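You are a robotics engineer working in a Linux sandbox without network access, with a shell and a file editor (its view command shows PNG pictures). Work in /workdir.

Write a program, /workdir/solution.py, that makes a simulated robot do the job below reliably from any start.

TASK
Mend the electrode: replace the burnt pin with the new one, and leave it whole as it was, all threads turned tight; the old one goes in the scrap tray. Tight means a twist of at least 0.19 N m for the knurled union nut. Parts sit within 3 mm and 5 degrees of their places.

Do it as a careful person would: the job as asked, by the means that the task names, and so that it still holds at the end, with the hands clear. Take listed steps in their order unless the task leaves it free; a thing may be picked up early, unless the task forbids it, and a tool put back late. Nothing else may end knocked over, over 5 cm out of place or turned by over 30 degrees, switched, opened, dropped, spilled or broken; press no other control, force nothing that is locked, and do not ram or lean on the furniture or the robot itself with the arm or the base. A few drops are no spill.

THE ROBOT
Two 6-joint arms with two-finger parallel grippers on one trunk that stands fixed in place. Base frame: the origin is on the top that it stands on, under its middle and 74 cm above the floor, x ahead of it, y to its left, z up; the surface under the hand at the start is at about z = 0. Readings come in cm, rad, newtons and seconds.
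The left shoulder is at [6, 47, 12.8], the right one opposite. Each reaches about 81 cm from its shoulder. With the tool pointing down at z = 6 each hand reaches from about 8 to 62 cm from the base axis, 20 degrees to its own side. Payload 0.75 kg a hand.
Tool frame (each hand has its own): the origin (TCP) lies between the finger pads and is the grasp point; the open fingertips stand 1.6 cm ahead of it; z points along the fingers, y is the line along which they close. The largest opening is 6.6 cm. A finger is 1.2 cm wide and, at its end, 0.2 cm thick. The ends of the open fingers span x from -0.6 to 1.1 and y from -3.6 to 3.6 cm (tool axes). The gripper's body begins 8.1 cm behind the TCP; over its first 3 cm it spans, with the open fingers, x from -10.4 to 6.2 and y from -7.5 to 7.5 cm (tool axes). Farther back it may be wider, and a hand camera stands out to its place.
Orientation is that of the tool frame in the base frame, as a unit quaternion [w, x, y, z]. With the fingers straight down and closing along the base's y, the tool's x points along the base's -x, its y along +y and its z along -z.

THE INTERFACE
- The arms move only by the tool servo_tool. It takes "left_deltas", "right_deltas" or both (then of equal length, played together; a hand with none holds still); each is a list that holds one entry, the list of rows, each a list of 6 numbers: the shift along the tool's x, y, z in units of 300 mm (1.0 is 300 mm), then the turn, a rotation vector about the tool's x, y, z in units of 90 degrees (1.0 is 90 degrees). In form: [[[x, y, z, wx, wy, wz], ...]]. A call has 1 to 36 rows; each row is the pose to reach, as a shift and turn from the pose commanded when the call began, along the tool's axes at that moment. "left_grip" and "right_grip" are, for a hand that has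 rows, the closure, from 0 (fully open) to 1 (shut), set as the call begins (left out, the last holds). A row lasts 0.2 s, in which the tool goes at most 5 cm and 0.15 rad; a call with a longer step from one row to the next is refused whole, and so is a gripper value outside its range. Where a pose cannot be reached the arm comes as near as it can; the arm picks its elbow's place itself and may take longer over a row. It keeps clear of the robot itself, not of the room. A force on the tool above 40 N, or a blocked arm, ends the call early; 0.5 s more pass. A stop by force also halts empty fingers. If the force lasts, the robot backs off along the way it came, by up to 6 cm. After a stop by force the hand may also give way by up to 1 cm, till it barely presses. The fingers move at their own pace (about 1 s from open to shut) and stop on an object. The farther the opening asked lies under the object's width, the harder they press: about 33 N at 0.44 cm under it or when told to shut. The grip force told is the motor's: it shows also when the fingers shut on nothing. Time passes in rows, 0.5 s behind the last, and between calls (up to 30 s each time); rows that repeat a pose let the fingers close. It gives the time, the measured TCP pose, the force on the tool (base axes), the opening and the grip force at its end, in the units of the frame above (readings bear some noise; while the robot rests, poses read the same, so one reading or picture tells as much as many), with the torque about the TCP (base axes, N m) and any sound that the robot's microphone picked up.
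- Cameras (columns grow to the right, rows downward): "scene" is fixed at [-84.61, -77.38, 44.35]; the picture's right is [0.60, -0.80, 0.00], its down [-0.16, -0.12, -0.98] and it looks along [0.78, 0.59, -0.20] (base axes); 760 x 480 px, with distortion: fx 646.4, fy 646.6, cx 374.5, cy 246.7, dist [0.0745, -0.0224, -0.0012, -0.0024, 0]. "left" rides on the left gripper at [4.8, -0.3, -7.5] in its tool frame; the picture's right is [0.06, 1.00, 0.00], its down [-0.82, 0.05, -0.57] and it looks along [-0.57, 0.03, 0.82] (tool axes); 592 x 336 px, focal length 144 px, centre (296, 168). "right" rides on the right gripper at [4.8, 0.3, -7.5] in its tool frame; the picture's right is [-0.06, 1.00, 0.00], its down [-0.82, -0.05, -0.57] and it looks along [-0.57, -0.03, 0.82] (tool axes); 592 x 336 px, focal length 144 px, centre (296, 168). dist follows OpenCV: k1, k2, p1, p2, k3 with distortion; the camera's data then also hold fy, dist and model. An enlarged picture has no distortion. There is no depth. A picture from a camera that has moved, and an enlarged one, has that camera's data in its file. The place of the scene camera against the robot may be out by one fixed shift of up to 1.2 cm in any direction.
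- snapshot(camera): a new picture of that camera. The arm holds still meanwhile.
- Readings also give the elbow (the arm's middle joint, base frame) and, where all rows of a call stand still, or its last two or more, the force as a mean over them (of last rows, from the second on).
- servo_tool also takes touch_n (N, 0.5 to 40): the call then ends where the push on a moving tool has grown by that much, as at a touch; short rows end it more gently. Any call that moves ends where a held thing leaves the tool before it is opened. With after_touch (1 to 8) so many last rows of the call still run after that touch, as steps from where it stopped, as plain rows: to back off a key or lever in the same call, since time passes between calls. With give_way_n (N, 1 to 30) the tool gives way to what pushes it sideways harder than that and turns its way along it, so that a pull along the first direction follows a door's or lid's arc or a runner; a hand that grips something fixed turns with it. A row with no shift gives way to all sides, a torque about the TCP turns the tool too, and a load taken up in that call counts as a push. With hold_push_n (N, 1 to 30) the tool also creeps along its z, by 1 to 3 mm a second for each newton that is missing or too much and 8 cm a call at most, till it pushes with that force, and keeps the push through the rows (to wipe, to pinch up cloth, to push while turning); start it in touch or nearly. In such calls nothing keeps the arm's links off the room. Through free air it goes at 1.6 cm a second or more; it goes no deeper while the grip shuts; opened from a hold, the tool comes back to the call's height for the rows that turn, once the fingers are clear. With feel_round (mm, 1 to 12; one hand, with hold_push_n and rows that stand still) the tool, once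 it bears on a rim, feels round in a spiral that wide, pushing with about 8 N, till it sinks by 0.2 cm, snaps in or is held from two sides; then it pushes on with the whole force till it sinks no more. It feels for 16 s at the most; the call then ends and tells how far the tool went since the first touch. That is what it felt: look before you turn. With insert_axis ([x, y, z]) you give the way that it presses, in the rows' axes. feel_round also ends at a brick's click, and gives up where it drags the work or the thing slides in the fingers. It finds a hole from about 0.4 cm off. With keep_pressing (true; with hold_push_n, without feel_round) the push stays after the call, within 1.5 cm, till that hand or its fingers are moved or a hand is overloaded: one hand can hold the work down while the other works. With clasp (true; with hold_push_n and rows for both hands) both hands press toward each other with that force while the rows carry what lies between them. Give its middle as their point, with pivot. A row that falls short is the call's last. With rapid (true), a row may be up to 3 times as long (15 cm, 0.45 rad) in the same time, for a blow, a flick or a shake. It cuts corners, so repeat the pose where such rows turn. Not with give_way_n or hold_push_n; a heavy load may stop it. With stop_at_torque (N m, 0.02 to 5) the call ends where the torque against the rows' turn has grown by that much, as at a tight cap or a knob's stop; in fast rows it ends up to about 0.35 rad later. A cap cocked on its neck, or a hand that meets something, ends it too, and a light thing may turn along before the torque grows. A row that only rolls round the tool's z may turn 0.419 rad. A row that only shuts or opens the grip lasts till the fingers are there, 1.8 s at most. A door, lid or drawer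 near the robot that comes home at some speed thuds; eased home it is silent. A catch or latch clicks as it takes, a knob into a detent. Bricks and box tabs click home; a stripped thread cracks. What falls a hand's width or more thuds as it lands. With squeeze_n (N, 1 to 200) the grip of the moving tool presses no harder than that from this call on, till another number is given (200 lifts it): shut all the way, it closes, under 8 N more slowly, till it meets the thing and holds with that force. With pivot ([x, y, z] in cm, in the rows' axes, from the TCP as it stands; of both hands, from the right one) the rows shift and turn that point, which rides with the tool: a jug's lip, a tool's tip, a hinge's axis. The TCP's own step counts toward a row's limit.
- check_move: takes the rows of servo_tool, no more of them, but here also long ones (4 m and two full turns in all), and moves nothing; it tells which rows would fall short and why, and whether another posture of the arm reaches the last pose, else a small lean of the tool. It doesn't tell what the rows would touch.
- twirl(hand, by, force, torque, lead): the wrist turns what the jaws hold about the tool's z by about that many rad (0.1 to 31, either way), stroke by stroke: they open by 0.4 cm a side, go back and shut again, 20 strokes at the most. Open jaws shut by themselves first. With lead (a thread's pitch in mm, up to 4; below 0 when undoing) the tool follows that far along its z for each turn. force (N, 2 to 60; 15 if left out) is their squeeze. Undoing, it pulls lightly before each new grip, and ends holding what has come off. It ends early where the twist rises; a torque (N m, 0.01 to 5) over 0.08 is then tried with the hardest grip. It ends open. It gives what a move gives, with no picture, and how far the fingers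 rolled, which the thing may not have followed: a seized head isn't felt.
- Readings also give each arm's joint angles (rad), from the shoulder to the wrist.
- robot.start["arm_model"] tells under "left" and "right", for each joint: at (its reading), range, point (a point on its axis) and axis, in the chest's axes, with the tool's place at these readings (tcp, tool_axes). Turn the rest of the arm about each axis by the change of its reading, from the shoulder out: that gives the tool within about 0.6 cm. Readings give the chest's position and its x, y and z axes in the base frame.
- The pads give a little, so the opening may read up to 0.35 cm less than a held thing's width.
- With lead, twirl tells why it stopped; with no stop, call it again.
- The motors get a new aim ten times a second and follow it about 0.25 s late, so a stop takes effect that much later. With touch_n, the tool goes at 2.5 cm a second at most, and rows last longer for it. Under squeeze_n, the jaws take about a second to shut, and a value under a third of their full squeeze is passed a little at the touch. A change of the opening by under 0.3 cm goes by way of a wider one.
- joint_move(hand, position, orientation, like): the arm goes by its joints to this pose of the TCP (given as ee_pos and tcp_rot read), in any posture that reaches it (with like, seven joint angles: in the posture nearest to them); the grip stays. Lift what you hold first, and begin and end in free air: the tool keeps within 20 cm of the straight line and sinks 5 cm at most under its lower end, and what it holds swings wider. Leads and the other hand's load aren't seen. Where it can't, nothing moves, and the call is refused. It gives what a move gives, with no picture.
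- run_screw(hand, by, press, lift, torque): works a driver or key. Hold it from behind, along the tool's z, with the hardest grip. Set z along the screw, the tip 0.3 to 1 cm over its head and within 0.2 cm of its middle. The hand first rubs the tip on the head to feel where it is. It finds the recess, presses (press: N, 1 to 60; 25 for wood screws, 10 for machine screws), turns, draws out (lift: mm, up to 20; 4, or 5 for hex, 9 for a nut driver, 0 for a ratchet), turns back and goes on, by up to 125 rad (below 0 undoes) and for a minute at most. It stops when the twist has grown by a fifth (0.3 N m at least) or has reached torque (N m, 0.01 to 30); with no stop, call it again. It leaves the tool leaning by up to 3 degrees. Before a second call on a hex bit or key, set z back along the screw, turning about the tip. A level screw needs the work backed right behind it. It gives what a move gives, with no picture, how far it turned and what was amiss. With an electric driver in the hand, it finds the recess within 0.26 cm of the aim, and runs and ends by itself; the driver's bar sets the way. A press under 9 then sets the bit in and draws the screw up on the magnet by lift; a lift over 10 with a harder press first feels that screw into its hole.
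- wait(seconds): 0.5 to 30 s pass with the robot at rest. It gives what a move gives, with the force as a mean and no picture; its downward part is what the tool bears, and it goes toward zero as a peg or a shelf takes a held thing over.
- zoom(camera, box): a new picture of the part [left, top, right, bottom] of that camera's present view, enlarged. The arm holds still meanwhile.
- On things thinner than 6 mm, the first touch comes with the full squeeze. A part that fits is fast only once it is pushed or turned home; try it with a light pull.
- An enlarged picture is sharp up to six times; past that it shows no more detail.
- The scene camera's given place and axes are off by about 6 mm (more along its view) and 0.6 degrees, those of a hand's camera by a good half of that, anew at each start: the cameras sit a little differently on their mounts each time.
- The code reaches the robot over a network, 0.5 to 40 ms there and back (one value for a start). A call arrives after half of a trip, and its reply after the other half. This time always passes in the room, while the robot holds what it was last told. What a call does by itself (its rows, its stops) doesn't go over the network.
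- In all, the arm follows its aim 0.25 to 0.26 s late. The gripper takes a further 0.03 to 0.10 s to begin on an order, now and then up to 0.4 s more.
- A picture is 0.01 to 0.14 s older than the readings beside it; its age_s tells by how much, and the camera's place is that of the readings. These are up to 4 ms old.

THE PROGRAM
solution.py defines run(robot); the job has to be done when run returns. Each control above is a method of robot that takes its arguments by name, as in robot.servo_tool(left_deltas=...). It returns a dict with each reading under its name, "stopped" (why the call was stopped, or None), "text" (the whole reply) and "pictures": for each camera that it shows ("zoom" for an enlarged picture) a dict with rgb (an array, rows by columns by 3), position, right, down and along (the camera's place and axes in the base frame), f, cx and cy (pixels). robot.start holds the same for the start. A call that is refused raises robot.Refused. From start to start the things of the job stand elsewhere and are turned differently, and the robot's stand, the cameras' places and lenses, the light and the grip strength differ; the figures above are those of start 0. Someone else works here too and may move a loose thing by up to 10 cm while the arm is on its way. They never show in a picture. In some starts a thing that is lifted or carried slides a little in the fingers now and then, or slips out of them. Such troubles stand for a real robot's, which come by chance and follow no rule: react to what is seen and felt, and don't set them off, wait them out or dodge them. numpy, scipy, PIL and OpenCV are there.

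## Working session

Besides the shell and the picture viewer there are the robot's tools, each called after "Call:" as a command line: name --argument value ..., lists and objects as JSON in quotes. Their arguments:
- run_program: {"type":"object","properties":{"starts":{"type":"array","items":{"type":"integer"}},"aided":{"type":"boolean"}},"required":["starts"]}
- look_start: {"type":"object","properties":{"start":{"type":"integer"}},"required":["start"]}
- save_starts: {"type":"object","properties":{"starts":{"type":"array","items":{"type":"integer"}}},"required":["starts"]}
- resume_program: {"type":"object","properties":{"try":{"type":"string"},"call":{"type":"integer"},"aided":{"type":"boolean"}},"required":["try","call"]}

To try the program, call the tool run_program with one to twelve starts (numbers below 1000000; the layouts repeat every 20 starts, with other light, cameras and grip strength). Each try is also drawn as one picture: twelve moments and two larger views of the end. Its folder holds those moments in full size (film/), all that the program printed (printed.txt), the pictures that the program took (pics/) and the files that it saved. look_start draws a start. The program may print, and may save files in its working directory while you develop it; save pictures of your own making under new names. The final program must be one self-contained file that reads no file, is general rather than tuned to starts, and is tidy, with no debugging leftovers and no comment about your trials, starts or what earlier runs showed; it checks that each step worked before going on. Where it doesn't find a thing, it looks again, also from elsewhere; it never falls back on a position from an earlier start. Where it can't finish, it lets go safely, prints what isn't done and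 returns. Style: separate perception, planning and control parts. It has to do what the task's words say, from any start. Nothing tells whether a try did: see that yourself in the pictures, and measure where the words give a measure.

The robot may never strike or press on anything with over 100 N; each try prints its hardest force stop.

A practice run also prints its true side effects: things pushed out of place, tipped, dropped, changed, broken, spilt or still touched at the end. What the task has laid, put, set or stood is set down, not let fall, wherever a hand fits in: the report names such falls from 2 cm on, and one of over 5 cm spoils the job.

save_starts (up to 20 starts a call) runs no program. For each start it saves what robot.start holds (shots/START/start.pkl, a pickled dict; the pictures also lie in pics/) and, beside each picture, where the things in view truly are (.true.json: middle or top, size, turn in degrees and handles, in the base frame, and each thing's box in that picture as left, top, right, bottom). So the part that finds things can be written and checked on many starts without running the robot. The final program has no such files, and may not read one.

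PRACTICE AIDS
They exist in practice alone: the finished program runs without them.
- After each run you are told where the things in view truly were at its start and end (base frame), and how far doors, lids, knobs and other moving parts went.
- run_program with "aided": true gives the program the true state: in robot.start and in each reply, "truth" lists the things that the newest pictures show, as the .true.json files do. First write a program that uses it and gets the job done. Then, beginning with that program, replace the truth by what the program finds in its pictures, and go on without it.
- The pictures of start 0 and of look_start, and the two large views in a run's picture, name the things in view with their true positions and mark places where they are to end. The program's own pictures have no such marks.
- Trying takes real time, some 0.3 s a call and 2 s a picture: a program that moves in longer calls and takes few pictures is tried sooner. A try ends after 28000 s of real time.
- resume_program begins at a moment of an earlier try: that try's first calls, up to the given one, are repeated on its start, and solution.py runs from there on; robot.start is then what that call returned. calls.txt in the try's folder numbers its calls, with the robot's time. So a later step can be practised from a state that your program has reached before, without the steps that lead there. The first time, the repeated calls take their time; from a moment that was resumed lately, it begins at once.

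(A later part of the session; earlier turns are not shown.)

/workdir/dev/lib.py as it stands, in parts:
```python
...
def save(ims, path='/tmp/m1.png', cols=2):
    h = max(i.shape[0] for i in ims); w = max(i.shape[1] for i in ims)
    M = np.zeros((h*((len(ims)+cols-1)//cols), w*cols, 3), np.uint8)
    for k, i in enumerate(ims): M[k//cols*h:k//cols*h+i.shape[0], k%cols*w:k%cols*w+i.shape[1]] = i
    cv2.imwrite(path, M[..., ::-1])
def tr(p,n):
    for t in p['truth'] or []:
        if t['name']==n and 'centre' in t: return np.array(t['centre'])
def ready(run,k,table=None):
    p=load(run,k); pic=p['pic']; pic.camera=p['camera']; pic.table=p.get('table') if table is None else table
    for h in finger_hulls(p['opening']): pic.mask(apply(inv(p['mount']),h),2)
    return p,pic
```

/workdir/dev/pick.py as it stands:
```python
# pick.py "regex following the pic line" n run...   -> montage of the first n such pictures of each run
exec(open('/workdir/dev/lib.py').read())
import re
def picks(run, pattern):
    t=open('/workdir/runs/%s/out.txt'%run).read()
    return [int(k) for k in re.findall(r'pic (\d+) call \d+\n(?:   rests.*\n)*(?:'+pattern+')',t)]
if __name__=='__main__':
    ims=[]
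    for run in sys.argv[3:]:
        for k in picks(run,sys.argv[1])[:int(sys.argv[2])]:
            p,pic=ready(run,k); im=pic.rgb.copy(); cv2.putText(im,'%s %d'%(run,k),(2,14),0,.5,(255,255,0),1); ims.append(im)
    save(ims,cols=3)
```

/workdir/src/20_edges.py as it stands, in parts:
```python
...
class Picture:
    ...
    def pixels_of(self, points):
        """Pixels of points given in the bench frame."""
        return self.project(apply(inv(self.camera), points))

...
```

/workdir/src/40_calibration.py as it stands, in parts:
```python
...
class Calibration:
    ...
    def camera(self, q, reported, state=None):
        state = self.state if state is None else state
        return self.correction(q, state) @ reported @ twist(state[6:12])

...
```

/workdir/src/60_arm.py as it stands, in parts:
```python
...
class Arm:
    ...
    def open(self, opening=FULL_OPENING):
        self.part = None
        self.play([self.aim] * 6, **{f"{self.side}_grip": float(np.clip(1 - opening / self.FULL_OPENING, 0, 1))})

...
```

View /tmp/m1.png

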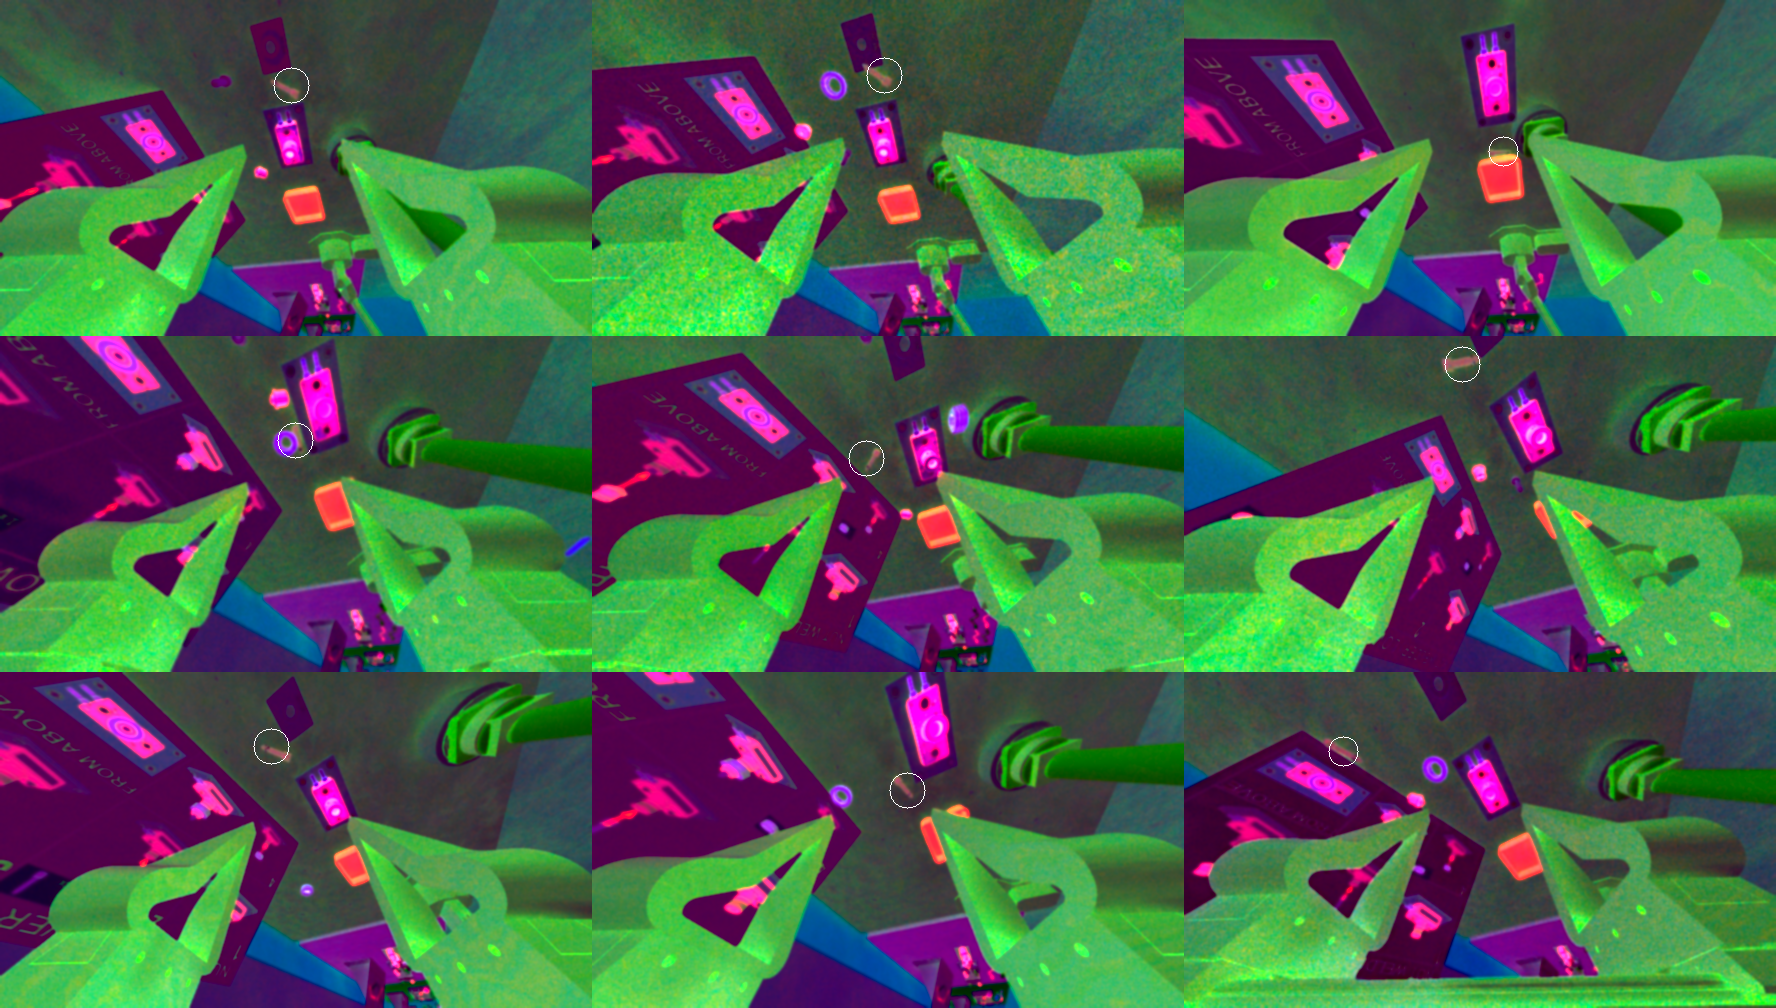

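```bash
cd /workdir && cat > /tmp/a.py <<'E'
exec(open('/workdir/dev/pick.py').read().split("if __name__")[0])
ims=[]
for run,k in (('023_start107',14),('023_start107',15),('023_start108',14),('023_start119',14),('023_start104',14),('023_start104',15)):
    p,pic=ready(run,k); c=tr(p,'knurled union nut')-p['bench'][:3,3]; x,y=np.clip(pic.pixels_of(c),(110,110),(482,226)).astype(int)
    ims.append(cv2.resize(pic.rgb[y-110:y+110,x-110:x+110],None,fx=2.4,fy=2.4,interpolation=cv2.INTER_CUBIC)); print([t for t in p['truth'] if 'nut' in t['name']], pic.camera[:3,:3].round(2).tolist())
save(ims,cols=3)
E
python3 /tmp/a.py
```

```text
[{'name': 'knurled union nut', 'centre': [6.4, -4.2, 2.1], 'size': [4.2, 4.2, 1.9], 'yaw': -98.0, 'tilt': 90, 'foot_top_z': [-0.8, 5.1]}] [[-1.0, 0.05, 0.04], [0.07, 0.81, 0.59], [-0.0, 0.59, -0.81]]
[{'name': 'knurled union nut', 'centre': [6.4, -4.2, 2.1], 'size': [4.2, 4.2, 1.9], 'yaw': -98.0, 'tilt': 90, 'foot_top_z': [-0.8, 5.1]}] [[-0.56, -0.68, -0.48], [-0.83, 0.45, 0.33], [-0.01, 0.58, -0.81]]
[{'name': 'knurled union nut', 'centre': [13.7, -30.8, 1.0], 'size': [4.2, 4.2, 1.9], 'yaw': 149.0, 'tilt': 180, 'foot_top_z': [0.0, 1.9]}] [[-0.88, 0.39, 0.29], [0.48, 0.71, 0.51], [-0.01, 0.59, -0.81]]
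[{'name': 'knurled union nut', 'centre': [39.0, 4.6, 1.0], 'size': [4.2, 4.2, 1.9], 'yaw': -12.0, 'tilt': 0, 'foot_top_z': [0.0, 1.9]}] [[-0.81, 0.37, 0.45], [0.58, 0.48, 0.66], [0.02, 0.8, -0.6]]
[{'name': 'knurled union nut', 'centre': [12.9, -10.1, 9.1], 'size': [4.2, 4.2, 1.9], 'yaw': -70.0, 'tilt': 10, 'foot_top_z': [7.7, 10.4]}] [[-0.97, 0.21, 0.14], [0.25, 0.78, 0.57], [0.01, 0.59, -0.81]]
[{'name': 'knurled union nut', 'centre': [12.9, -10.1, 9.1], 'size': [4.2, 4.2, 1.9], 'yaw': -70.0, 'tilt': 10, 'foot_top_z': [7.7, 10.4]}] [[-0.7, -0.58, -0.42], [-0.72, 0.57, 0.4], [0.0, 0.58, -0.81]]
```

View /tmp/m1.png

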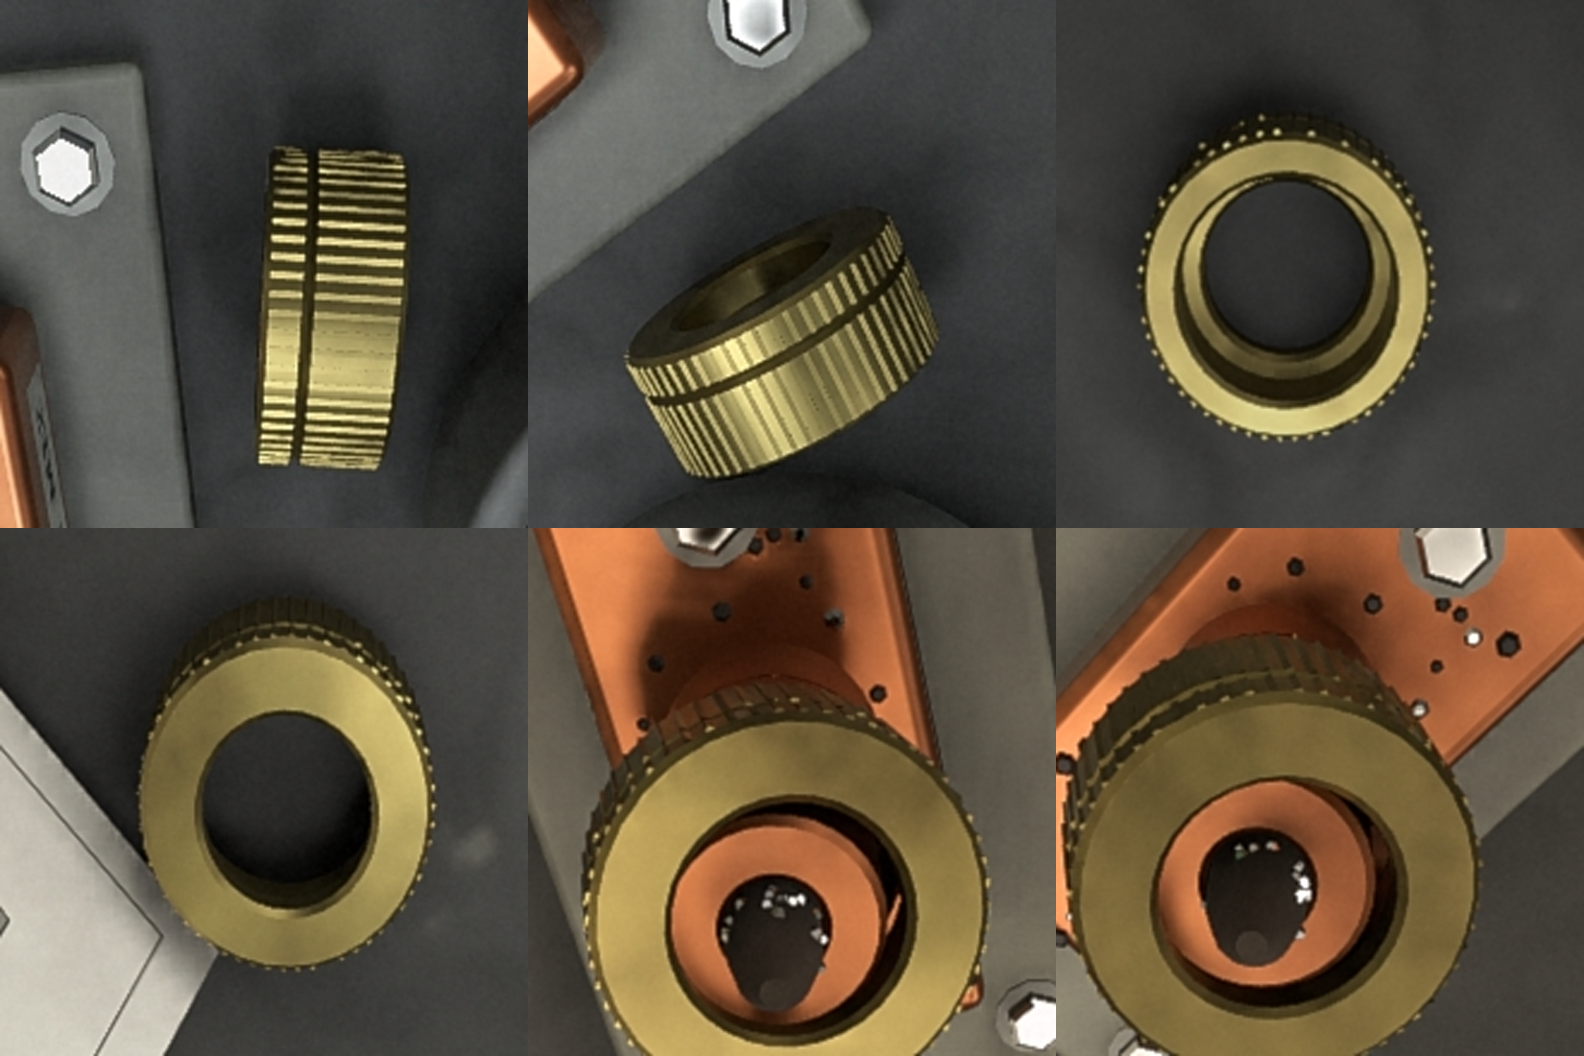

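```bash
cd /workdir && wc -l src/*.py && cat dev/build.sh && cat src/00_head.py src/10_geometry.py src/20_edges.py
```

```text
    7 src/00_head.py
  133 src/10_geometry.py
  180 src/20_edges.py
   56 src/30_models.py
   84 src/32_parts.py
  226 src/35_finding.py
   82 src/40_calibration.py
  138 src/50_planning.py
  169 src/60_arm.py
   98 src/70_eye.py
  413 src/80_job.py
   15 src/90_run.py
 1601 total
#!/bin/bash
cd /workdir; cat src/*.py dev/dbg.py "$@" > solution.py; python3 -m py_compile solution.py
"""Mends the nut welder's lower electrode: nut off, head off, burnt pin out, and back with the new pin."""

from dataclasses import dataclass

import cv2
import numpy as np
from scipy.spatial.transform import Rotation


# --------------------------------------------------------------------------------------------------
# Geometry
# --------------------------------------------------------------------------------------------------

inv = np.linalg.inv
norm = np.linalg.norm
UP = np.array([0.0, 0.0, 1.0])


def unit(v):
    return np.asarray(v, float) / (norm(v) + 1e-12)


def rotation(rotvec):
    return cv2.Rodrigues(np.asarray(rotvec, float))[0]


def rotvec_of(R):
    return Rotation.from_matrix(R).as_rotvec()


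def pose(position=(0, 0, 0), R=np.eye(3)):
    T = np.eye(4)
    T[:3, :3], T[:3, 3] = R, position
    return T


def twist(x):
    """The pose for a shift x[:3] and a rotation vector x[3:]."""
    return pose(x[:3], rotation(x[3:6]))


def untwist(T):
    return np.r_[T[:3, 3], rotvec_of(T[:3, :3])]


def apply(T, points):
    return np.asarray(points, float) @ T[:3, :3].T + T[:3, 3]


def shifted(T, shift):
    return pose(T[:3, 3] + shift, T[:3, :3])


def difference(A, B):
    """Shift and rotation vector, in the outer frame, that lead from A to B."""
    return np.r_[B[:3, 3] - A[:3, 3], rotvec_of(B[:3, :3] @ A[:3, :3].T)]


def between(A, B, share):
    d = difference(A, B) * share
    return pose(A[:3, 3] + d[:3], rotation(d[3:]) @ A[:3, :3])


def turn_onto(a, b):
    """The smallest rotation that takes direction a to direction b."""
    axis = np.cross(unit(a), unit(b))
    if norm(axis) < 1e-9 and np.dot(a, b) < 0:
        return rotation(np.pi * unit(np.cross(a, (0.6, 0.8, 0.1))))
    return rotation(unit(axis) * np.arctan2(norm(axis), unit(a) @ unit(b)))


def angle_between(a, b):
    return np.degrees(np.arccos(np.clip(unit(a) @ unit(b), -1, 1)))


def heading_of(v):
    return np.degrees(np.arctan2(v[1], v[0]))


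def direction(heading):
    return np.array([np.cos(np.radians(heading)), np.sin(np.radians(heading)), 0.0])


def wrap(degrees):
    return (degrees + 180.0) % 360.0 - 180.0


def hand_down(position, heading, lean=0.0):
    """Tool pose with the fingers down, the camera facing the heading and the tips leant that way."""
    R = rotation(UP * np.radians(heading)) @ rotation((0, -np.radians(lean), 0)) @ np.diag([-1.0, 1, -1])
    return pose(position, R)


class Kinematics:
    """The arm as its maker describes it: six joints, in the base frame."""

    JOINTS = [0, 1, 3, 4, 5, 6]

    def __init__(self, model, chest):
        self.at = np.array(model["at"])[self.JOINTS]
        self.limits = np.array(model["range"])[self.JOINTS]
        self.points = apply(chest, np.array(model["point"])[self.JOINTS])
        self.axes = np.array([chest[:3, :3] @ unit(model["axis"][j]) for j in self.JOINTS])
        u, _, v = np.linalg.svd(np.array(model["tool_axes"]).T)
        self.tool = chest @ pose(model["tcp"], u @ v)
        self.shoulder, elbow, wrist = self.points[[1, 2, 4]]
        self.reach = norm(elbow - self.shoulder) + norm(wrist - elbow)
        self.hand_length = norm(self.tool[:3, 3] - wrist)

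    def chain(self, q):
        """Tool pose, and each joint's point and axis."""
        T, points, axes = np.eye(4), [], []
        for point, axis, angle in zip(self.points, self.axes, q - self.at):
            points.append(apply(T, point))
            axes.append(T[:3, :3] @ axis)
            R = rotation(axis * angle)
            T = T @ pose(point - R @ point, R)
        return T @ self.tool, np.array(points), np.array(axes)

    def forward(self, q):
        return self.chain(q)[0]

    def allows(self, q, margin=0.06):
        return q is not None and bool(np.all((q > self.limits[:, 0] + margin) & (q < self.limits[:, 1] - margin)))

    def jacobian(self, q):
        T, points, axes = self.chain(q)
        return np.vstack([np.cross(axes, T[:3, 3] - points).T, axes.T])

    def inverse(self, T, seed):
        """The joint angles near the seed that reach T, or None."""
        q, weight = np.array(seed, float), np.array([1, 1, 1, 20, 20, 20.0])
        for _ in range(60):
            error = difference(self.forward(q), T) * weight
            if norm(error) < 1e-4:
                return np.r_[q[:5], (q[5] + np.pi) % (2 * np.pi) - np.pi]
            J = self.jacobian(q) * weight[:, None]
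            step = np.linalg.solve(J.T @ J + 1e-2 * np.eye(6), J.T @ error)
            q += step * min(1.0, 0.3 / np.abs(step).max())
        return None


# --------------------------------------------------------------------------------------------------
# Perception: pictures, and fitting outlines to their edges
# --------------------------------------------------------------------------------------------------

# What the inside of an outline has more of than its outside: brightness, redness, yellowness.
BRIGHT, DARK, RED, GREY, YELLOW, ANY = (1, 0, 0), (-1, 0, 0), (0, 1, 0), (0, -1, 0), (0, 0, 1), (0, 0, 0)


class Picture:
    """A picture with its pinhole data. Reported is the camera's pose as the robot gives it; camera is
    its true pose in the bench frame, and table the tones of the bare table, once these are known."""

    def __init__(self, data):
        self.rgb = np.asarray(data["rgb"])[..., :3]
        self.height, self.width = self.rgb.shape[:2]
        self.f, self.centre = float(data["f"]), np.array([data["cx"], data["cy"]]) - 0.5
        u, _, v = np.linalg.svd(np.array([data["right"], data["down"], data["along"]], float).T)
        self.reported = pose(data["position"], u @ v)
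        log = np.log(cv2.GaussianBlur(self.rgb.astype(np.float32), (0, 0), 0.8) + 12)
        self.tones = np.dstack([log.mean(2), 2 * (log[..., 0] - log[..., 1]), log[..., 1] - log[..., 2]])
        self.masked = np.zeros((self.height, self.width), np.uint8)
        self.camera, self.table = self.reported, None

    def project(self, points):
        """Pixels of points given in the camera's frame."""
        return points[..., :2] / np.maximum(points[..., 2:], 0.1) * self.f + self.centre

    def rays(self, pixels):
        flat = (np.asarray(pixels, float) - self.centre) / self.f
        return np.concatenate([flat, np.ones_like(flat[..., :1])], -1)

    def on_level(self, pixels, height):
        """Where the pixels' rays meet a level plane."""
        rays = self.rays(pixels) @ self.camera[:3, :3].T
        return self.camera[:3, 3] + rays * (height - self.camera[2, 3]) / np.minimum(rays[..., 2:], -1e-3)

    def pixels_of(self, points):
        """Pixels of points given in the bench frame."""
        return self.project(apply(inv(self.camera), points))

    def sample(self, pixels, image=None):
        grid = np.asarray(pixels, np.float32)
        return cv2.remap(self.tones if image is None else image, grid[..., 0], grid[..., 1],
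                         cv2.INTER_LINEAR, borderMode=cv2.BORDER_REPLICATE)

    def shows(self, pixels):
        x, y = np.round(np.clip(pixels, -9, 9999)).astype(int).T
        inside = (x > 2) & (x < self.width - 3) & (y > 2) & (y < self.height - 3)
        inside[inside] = self.masked[y[inside], x[inside]] == 0
        return inside

    def mask(self, points, margin=4):
        """Keeps the fits off whatever these points (camera frame) enclose."""
        hull = cv2.convexHull(np.round(self.project(points)).astype(np.int32))
        cv2.fillConvexPoly(self.masked, hull, 1)
        cv2.polylines(self.masked, [hull], True, 1, 2 * margin)


# An outline is an array of rows: point, tangent, outward direction, contrast (three numbers each).

def segment(a, b, outward, contrast, count):
    a, b = np.array(a, float), np.array(b, float)
    points = a + np.linspace(0.08, 0.92, count)[:, None] * (b - a)
    return np.c_[points, np.tile(np.r_[unit(b - a), outward, contrast], (count, 1))]


def circle(radius, z, contrast, count=40, centre=(0, 0)):
    angle = (np.arange(count) + 0.5) * 2 * np.pi / count
    x, y, zero = np.cos(angle), np.sin(angle), np.zeros(count)
    return np.c_[radius * x + centre[0], radius * y + centre[1], zero + z, -y, x, zero, x, y, zero,
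                 np.tile(contrast, (count, 1))]


def behind_cylinders(points, eye, cylinders):
    """Which points the upright cylinders (radius, foot, top) round the z axis hide from the eye."""
    hidden, way = np.zeros(len(points), bool), eye - points
    rise = np.where(np.abs(way[:, 2]) < 1e-6, 1e-6, way[:, 2])
    nearest = -(points[:, :2] * way[:, :2]).sum(1) / ((way[:, :2] ** 2).sum(1) + 1e-9)
    for radius, foot, top in cylinders:
        first, last = np.sort(np.clip((np.array([[foot], [top]]) - points[:, 2]) / rise, 0, 1), axis=0)
        closest = points[:, :2] + np.clip(nearest, first, last)[:, None] * way[:, :2]
        hidden |= (norm(closest, axis=1) < radius) & (last - first > 1e-4)
    return hidden


def behind_box(points, eye, low, high):
    way = eye - points + 1e-9
    a, b = (np.array(low) - points) / way, (np.array(high) - points) / way
    return np.maximum(np.minimum(a, b).max(1), 1e-4) < np.maximum(a, b).min(1)


def project_outline(picture, T, outline):
    """Pixels and outward normals of an outline whose frame has the pose T in the camera's."""
    pixels, ahead, out = (picture.project(apply(T, outline[:, :3] + 0.01 * step))
                          for step in (0, outline[:, 3:6], outline[:, 6:9]))
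    tangent = ahead - pixels
    normal = np.c_[-tangent[:, 1], tangent[:, 0]] / (norm(tangent, axis=1)[:, None] + 1e-12)
    return pixels, normal * np.where((normal * (out - pixels)).sum(1) < 0, -1, 1)[:, None]


def find_edges(picture, pixels, normals, contrast, reach):
    """The clearest edge of the right contrast within reach along each normal, and where there is one."""
    steps = np.arange(-reach - 2.0, reach + 3.0)
    across = pixels[:, None] + steps[None, :, None] * normals[:, None]
    tangent = np.c_[normals[:, 1], -normals[:, 0]][:, None]
    profile = sum(picture.sample(across + k * tangent) for k in (-1.5, 0, 1.5)) / 3
    slope = (profile[:, :-2] - profile[:, 2:]) / 2
    signed = np.abs(contrast).sum(1)[:, None] > 0
    strength = np.where(signed, (slope * contrast[:, None]).sum(2), norm(slope, axis=2))
    before, middle, after, steps = strength[:, :-2], strength[:, 1:-1], strength[:, 2:], steps[2:-2]
    merit = np.minimum(middle, 0.12) * np.exp(-0.5 * (steps / (0.7 * reach)) ** 2)
    merit[(middle < before) | (middle <= after) | (middle < 0.015)] = 0
    best = (np.arange(len(pixels)), merit.argmax(1))
    bend = np.minimum(before[best] - 2 * middle[best] + after[best], -1e-6)
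    offset = steps[best[1]] + np.clip(0.5 * (before[best] - after[best]) / bend, -0.5, 0.5)
    return pixels + offset[:, None] * normals, merit[best] > 0


def visible_outline(picture, T, model):
    outline = model(inv(T)[:3, 3])
    pixels, normals = project_outline(picture, T, outline)
    shown = picture.shows(pixels)
    return outline[shown], pixels[shown], normals[shown]


def slide_outline(picture, T, model, reach, variants=(np.eye(4),)):
    """Coarse search: turns the view of a model, in its variants, to where its outline meets most edges."""
    tones = cv2.GaussianBlur(picture.tones, (0, 0), 1.5) * np.float32(1 / 8)
    slopes = [np.pad(cv2.Sobel(tones, -1, dx, 1 - dx) * (picture.masked == 0)[..., None],
                     ((reach, reach), (reach, reach), (0, 0))) for dx in (1, 0)]
    best = (-np.inf, T)
    for variant in variants:
        outline, pixels, normals = visible_outline(picture, T @ variant, model)
        score = np.zeros((reach + 1, reach + 1))
        for (x, y), normal, contrast in zip(np.round(pixels).astype(int), normals, outline[:, 9:]):
            window = np.s_[y:y + 2 * reach + 1:2, x:x + 2 * reach + 1:2]
            slope = slopes[0][window] * normal[0] + slopes[1][window] * normal[1]
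            score += np.clip(-slope @ contrast if contrast.any() else norm(slope, axis=2) - 0.01, -0.03, 0.03)
        if len(outline) and score.max() > best[0]:
            row, column = np.unravel_index(score.argmax(), score.shape)
            middle = pixels.mean(0)
            turn = turn_onto(picture.rays(middle), picture.rays(middle + 2 * np.array([column, row]) - reach))
            best = (score.max(), pose(R=turn) @ T @ variant)
    return best[1]


@dataclass
class Fit:
    """A model's pose in the camera's frame, how well the edges fix it, and the share of them found."""
    T: np.ndarray
    information: np.ndarray
    share: float
    count: int


def fit_outline(picture, T, model, spread, reaches=(10, 6, 4, 3), expected=None):
    """Fits a model's pose to the edges. It stays near the expected pose within the spread (cm, rad)."""
    expected = T if expected is None else expected
    prior, information, share, count = np.diag(np.asarray(spread, float) ** -2), np.zeros((6, 6)), 0.0, 0
    for reach in reaches:
        outline, pixels, normals = visible_outline(picture, T, model)
        if len(outline) < 8:
            return Fit(T, np.zeros((6, 6)), 0.0, 0)
        edges, found = find_edges(picture, pixels, normals, outline[:, 9:], reach)
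        points, edges, normals = outline[found, :3], edges[found], normals[found]
        for _ in range(4):
            seen = apply(T, points)
            miss = ((picture.project(seen) - edges) * normals).sum(1)
            pull = np.c_[normals, -(normals * seen[:, :2]).sum(1) / seen[:, 2]] * (picture.f / seen[:, 2:])
            pull = pull @ T[:3, :3]
            J = np.c_[pull, np.cross(points, pull)]
            weight = 1 / (1 + (miss / (0.25 * reach)) ** 2)
            information = J.T @ (J * weight[:, None])
            gradient = J.T @ (weight * miss) + prior @ untwist(inv(expected) @ T)
            T = T @ twist(-np.linalg.solve(information + prior, gradient))
        count = int((np.abs(miss) < np.maximum(1.0, 0.06 * picture.f / seen[:, 2])).sum())
        share = count / len(outline)
    return Fit(T, information, share, count)
```

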